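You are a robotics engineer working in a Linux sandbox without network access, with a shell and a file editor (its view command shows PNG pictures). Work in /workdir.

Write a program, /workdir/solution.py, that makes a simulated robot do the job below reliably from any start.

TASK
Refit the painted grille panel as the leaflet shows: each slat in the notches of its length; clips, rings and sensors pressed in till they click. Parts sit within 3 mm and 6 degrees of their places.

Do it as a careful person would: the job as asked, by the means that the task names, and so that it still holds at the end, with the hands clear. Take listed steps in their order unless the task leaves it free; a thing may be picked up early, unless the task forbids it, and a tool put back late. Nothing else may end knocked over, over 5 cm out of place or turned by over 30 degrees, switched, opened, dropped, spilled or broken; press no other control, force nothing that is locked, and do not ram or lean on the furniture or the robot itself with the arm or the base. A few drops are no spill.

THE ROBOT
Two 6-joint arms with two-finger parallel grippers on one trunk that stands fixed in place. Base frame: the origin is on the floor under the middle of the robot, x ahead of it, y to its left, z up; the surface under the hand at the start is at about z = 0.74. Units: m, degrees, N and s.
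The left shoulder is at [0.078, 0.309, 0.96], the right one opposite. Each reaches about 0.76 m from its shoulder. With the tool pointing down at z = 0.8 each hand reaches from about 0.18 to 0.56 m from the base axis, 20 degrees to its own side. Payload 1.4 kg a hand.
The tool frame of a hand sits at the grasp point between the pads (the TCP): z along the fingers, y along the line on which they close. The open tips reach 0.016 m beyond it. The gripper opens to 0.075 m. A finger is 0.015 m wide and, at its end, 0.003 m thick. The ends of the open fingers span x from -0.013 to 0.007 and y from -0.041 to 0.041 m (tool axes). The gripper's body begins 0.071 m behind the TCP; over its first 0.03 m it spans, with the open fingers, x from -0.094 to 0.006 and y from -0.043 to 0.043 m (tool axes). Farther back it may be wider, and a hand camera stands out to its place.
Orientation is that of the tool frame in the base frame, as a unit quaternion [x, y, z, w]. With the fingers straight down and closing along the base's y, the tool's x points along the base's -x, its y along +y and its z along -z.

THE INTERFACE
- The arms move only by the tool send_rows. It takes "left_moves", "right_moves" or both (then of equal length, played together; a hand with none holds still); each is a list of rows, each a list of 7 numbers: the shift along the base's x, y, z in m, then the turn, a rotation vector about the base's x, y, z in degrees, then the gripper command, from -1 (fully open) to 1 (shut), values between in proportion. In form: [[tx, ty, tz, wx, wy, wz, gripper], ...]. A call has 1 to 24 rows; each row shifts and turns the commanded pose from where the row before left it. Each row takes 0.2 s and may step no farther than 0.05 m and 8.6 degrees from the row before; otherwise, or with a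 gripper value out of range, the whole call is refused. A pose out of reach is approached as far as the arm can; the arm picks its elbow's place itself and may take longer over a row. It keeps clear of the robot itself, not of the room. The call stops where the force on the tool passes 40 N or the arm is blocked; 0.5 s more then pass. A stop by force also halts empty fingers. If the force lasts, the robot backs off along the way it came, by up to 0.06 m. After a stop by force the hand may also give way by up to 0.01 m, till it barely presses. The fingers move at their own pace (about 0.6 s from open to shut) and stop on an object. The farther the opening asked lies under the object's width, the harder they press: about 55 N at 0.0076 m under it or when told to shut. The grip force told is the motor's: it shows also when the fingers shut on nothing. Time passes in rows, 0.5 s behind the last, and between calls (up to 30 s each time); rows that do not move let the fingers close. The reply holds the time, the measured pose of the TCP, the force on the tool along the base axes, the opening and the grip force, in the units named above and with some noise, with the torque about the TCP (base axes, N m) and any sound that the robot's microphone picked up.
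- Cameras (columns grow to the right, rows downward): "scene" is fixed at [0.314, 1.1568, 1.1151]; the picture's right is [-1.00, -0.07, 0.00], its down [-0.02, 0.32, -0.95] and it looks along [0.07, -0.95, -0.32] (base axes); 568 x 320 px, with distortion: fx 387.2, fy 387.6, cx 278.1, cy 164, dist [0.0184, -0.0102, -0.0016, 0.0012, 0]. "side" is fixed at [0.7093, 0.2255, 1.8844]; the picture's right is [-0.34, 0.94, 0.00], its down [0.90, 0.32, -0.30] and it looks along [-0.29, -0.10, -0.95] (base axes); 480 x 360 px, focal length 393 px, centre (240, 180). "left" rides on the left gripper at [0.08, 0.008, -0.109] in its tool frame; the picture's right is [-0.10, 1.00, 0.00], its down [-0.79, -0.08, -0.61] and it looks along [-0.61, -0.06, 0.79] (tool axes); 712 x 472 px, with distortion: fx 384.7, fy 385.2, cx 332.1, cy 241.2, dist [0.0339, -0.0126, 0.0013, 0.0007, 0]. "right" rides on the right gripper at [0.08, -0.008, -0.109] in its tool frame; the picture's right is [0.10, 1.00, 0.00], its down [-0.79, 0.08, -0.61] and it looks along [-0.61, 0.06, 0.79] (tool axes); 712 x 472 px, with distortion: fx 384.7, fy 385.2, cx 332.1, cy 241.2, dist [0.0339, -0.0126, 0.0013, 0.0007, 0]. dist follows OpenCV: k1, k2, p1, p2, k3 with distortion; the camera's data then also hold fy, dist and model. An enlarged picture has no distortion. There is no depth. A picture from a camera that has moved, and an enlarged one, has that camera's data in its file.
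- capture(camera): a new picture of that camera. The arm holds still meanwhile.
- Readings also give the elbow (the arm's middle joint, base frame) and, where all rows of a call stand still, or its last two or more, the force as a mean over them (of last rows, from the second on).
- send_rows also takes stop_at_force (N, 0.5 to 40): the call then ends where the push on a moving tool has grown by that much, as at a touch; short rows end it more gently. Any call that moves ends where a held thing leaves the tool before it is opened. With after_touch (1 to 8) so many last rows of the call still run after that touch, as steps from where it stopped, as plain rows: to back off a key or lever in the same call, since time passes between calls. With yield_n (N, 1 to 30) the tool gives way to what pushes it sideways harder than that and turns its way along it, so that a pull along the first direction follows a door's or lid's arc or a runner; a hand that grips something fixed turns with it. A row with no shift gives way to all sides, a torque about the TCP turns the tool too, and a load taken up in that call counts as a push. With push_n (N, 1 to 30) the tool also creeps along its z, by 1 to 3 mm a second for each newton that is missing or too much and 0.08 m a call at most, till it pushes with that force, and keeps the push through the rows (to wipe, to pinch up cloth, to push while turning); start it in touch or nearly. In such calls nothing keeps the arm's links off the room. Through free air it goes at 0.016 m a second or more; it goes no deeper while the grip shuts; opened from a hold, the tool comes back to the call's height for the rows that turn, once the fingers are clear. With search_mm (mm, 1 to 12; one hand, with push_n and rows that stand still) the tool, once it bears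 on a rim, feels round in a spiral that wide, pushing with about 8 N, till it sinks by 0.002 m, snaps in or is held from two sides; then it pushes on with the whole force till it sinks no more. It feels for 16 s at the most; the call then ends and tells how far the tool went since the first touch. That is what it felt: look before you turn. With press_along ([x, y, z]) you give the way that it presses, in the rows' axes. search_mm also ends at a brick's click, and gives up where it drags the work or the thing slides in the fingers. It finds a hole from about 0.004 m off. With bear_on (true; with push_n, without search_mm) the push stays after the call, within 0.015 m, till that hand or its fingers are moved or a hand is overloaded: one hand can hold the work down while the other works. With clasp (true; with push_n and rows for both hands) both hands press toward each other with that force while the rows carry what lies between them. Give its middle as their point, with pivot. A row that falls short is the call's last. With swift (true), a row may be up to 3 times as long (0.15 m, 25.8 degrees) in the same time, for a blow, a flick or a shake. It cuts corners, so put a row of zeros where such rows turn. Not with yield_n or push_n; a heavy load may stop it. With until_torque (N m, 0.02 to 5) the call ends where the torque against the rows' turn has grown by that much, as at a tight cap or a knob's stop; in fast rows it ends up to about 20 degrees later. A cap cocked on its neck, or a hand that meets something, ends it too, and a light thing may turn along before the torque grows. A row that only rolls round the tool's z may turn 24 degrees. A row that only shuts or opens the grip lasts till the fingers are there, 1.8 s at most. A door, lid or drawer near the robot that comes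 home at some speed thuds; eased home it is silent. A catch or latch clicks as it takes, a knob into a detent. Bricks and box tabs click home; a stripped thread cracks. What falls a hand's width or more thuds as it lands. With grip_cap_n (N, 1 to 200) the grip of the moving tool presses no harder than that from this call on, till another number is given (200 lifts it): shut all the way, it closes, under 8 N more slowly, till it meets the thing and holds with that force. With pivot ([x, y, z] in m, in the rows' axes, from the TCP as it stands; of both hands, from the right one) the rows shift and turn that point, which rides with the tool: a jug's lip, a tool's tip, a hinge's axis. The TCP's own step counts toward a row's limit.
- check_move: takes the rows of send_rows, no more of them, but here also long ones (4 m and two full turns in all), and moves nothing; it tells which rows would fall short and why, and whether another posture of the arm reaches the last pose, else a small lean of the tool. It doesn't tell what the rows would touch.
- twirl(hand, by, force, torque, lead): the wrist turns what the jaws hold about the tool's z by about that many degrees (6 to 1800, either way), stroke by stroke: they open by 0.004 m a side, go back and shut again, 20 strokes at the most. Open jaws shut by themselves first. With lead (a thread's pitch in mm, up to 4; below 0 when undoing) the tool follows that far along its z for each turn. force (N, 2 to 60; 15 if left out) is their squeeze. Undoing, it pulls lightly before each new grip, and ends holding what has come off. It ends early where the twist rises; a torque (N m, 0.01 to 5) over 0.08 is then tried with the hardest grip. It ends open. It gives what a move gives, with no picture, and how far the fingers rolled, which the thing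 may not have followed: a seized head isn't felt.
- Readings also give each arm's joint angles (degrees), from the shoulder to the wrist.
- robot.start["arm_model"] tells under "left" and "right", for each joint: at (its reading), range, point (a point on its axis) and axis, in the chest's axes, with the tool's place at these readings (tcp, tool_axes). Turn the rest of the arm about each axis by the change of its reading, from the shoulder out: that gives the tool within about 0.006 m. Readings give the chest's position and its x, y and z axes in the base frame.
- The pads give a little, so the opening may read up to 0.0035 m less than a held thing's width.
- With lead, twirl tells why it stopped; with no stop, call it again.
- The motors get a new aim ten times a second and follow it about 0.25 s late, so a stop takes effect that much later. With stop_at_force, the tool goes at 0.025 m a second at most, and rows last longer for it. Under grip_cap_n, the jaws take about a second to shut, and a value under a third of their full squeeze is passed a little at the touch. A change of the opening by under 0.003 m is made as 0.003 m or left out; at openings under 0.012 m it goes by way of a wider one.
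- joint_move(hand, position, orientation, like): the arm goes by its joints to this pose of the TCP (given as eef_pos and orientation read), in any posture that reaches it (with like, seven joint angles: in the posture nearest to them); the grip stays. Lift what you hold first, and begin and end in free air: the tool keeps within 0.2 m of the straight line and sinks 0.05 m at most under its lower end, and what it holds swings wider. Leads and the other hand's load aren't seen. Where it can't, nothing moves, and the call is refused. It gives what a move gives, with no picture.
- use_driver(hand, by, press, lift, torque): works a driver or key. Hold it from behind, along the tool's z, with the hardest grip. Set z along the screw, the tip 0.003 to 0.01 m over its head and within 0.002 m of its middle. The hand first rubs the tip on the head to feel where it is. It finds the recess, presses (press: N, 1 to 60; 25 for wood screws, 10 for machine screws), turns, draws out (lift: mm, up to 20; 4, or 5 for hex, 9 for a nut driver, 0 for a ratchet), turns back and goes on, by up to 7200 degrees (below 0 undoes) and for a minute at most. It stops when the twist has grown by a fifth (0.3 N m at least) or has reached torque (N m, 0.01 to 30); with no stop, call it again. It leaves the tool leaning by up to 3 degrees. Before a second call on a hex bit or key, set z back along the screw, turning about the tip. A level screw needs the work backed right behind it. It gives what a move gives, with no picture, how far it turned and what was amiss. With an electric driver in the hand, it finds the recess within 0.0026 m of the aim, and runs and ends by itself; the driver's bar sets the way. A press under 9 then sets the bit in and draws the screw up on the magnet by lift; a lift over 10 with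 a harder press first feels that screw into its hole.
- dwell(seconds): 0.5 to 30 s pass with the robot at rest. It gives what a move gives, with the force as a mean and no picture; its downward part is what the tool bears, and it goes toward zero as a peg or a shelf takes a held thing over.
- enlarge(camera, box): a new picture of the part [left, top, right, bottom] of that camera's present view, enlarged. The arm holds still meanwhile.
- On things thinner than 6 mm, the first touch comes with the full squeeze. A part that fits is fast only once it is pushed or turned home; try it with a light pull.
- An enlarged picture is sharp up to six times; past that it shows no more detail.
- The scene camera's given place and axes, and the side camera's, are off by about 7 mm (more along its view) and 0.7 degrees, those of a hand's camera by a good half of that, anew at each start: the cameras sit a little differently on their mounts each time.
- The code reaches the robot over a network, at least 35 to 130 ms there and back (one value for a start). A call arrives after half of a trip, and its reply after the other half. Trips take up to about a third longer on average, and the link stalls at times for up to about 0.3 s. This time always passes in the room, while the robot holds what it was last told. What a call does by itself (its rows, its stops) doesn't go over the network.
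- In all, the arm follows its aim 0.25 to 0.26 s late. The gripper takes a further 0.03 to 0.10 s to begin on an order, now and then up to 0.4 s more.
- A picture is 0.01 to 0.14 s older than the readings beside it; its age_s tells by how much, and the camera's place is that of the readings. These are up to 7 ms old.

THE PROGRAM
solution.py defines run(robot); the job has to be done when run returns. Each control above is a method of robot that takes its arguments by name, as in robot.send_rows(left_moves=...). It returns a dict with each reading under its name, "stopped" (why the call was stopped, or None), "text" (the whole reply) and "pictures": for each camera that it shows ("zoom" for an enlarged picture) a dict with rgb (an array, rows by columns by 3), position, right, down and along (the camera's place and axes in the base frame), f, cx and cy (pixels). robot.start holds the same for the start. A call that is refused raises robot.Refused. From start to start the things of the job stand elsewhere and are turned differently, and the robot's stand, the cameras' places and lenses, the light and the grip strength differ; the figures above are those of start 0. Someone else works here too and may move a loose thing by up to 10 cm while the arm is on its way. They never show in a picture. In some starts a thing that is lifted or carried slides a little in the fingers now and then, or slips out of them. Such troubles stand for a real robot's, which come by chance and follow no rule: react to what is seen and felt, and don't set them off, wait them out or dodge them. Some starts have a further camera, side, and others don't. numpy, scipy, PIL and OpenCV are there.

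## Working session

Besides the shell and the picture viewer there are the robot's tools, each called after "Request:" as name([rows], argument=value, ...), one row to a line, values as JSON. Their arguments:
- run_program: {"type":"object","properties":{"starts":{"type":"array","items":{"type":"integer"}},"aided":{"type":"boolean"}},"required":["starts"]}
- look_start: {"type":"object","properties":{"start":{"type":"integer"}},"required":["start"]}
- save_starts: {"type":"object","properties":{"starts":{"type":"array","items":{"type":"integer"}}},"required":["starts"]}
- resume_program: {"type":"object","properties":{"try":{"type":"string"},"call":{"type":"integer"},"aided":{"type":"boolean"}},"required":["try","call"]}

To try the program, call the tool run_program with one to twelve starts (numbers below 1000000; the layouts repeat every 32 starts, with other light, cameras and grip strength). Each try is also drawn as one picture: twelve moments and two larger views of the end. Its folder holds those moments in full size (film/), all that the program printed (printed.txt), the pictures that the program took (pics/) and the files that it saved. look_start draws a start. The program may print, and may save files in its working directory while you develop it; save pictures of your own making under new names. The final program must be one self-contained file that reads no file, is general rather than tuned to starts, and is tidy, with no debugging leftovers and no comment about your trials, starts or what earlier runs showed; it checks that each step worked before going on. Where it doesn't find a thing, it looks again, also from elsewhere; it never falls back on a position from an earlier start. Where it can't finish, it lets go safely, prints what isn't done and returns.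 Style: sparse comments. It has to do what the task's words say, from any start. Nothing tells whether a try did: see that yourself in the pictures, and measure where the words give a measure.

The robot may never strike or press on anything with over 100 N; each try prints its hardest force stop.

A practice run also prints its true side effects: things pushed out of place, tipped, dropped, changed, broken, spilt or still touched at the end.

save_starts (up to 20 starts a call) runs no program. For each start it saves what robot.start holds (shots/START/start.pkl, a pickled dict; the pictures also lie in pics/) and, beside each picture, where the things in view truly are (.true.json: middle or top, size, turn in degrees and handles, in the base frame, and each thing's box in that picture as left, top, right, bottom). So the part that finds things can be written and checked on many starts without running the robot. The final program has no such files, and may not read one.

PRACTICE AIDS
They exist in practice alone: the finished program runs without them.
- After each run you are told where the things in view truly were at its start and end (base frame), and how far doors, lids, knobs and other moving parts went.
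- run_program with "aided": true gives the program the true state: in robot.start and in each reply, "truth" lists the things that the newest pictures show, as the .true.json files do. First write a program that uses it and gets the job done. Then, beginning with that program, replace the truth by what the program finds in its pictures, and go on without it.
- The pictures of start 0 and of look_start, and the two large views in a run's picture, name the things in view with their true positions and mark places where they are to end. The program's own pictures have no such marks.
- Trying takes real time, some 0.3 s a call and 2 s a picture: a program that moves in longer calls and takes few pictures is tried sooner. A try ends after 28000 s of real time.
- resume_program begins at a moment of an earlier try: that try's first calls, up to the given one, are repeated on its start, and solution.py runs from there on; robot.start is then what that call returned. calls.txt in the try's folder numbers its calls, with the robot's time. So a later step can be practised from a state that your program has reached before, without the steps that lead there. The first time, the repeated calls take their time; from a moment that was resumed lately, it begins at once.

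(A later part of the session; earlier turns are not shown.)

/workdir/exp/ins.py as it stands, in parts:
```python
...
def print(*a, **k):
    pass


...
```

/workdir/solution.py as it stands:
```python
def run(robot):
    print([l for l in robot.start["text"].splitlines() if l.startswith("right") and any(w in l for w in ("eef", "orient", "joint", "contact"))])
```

Request:
resume_program(try="041_start394", call=499)

```text
start 394: the program ran to its end; ended at 893 s after 0 calls; force stops 0; side effects: none; picture: runs/042_start394/film.png
truly, at the start (base frame, m): shortest slat middle [0.381, -0.033, 0.751], turned -92.0 degrees; short slat middle [0.353, 0.282, 0.751], turned 87.0 degrees; long slat middle [0.301, 0.096, 0.751], turned -85.0 degrees; longest slat middle [0.385, 0.29, 0.751], turned -90.0 degrees; side trim middle [0.642, 0.574, 0.748], turned 15.0 degrees; fog light middle [0.426, 0.512, 0.757], turned 118.0 degrees; side trim middle [0.327, -0.224, 0.748], turned 19.0 degrees; fog light middle [0.731, -0.205, 0.757], turned -156.0 degrees; fog light ring middle [0.543, 0.582, 0.747], turned -95.0 degrees; fog light ring middle [0.555, -0.334, 0.747], turned -70.0 degrees; parking sensor middle [0.422, 0.154, 0.753], turned 95.0 degrees; parking sensor middle [0.652, 0.334, 0.753], turned 61.0 degrees; push clip middle [0.425, 0.09, 0.749], turned -99.0 degrees; push clip middle [0.65, 0.057, 0.749], turned -130.0 degrees; push clip middle [0.396, -0.211, 0.749], turned 162.0 degrees; push clip middle [0.491, -0.159, 0.749], turned -123.0 degrees
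truly, at the end (base frame, m): shortest slat middle [0.492, 0.15, 0.771], turned -90.0 degrees; short slat middle [0.518, 0.15, 0.771], turned -90.0 degrees; long slat middle [0.544, 0.15, 0.771], turned -90.0 degrees; longest slat middle [0.57, 0.148, 0.771], turned -90.0 degrees; side trim middle [0.532, 0.259, 0.778], turned -76.0 degrees; fog light middle [0.554, 0.33, 0.771], turned -150.0 degrees; side trim middle [0.531, 0.039, 0.778], turned 76.0 degrees; fog light middle [0.826, -0.174, 0.757], turned -152.0 degrees; fog light ring middle [0.543, 0.582, 0.747], turned -95.0 degrees; fog light ring middle [0.555, -0.334, 0.747], turned -70.0 degrees; parking sensor middle [0.422, 0.154, 0.753], turned 95.0 degrees; parking sensor middle [0.652, 0.334, 0.753], turned 61.0 degrees; push clip middle [0.588, 0.025, 0.776], turned 172.0 degrees; push clip middle [0.588, 0.273, 0.776], turned 156.0 degrees; push clip middle [0.474, 0.053, 0.776], turned 168.0 degrees; push clip middle [0.474, 0.245, 0.776], turned -126.0 degrees
[]
```

```bash
cd /workdir && cp final_041.py solution.py && cmp solution.py runs/041_start384/solution.py && echo "identical to the tested file" && python3 unused.py; python3 -c "import solution; print(callable(solution.run))"; grep -n "^import\|^from" solution.py; grep -n -i -E "open\(|pickle|truth|note\(|keep\(|tell\(|# dev|trial|earlier run|start [0-9]" solution.py; grep -n "print(" solution.py | cut -c1-140; grep -c "^ *# " solution.py
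```

```text
identical to the tested file
unused ['run']
attrs set()
undefined set()
2497 lines; longest 169 over 140: 19
True
2:import contextlib
3:import copy
4:import functools
5:import itertools
7:import cv2
8:import numpy as np
9:from scipy.optimize import linear_sum_assignment
10:from scipy.spatial import ConvexHull
11:from scipy.spatial.distance import cdist
12:from scipy.spatial.transform import Rotation
2467:                print(f"Trying again: {trouble}.")
2494:        print(f"Stopped: {trouble}.")
2497:    print("Not fitted: " + ", ".join(undone) + "." if undone else "All parts are fitted.")
15
```

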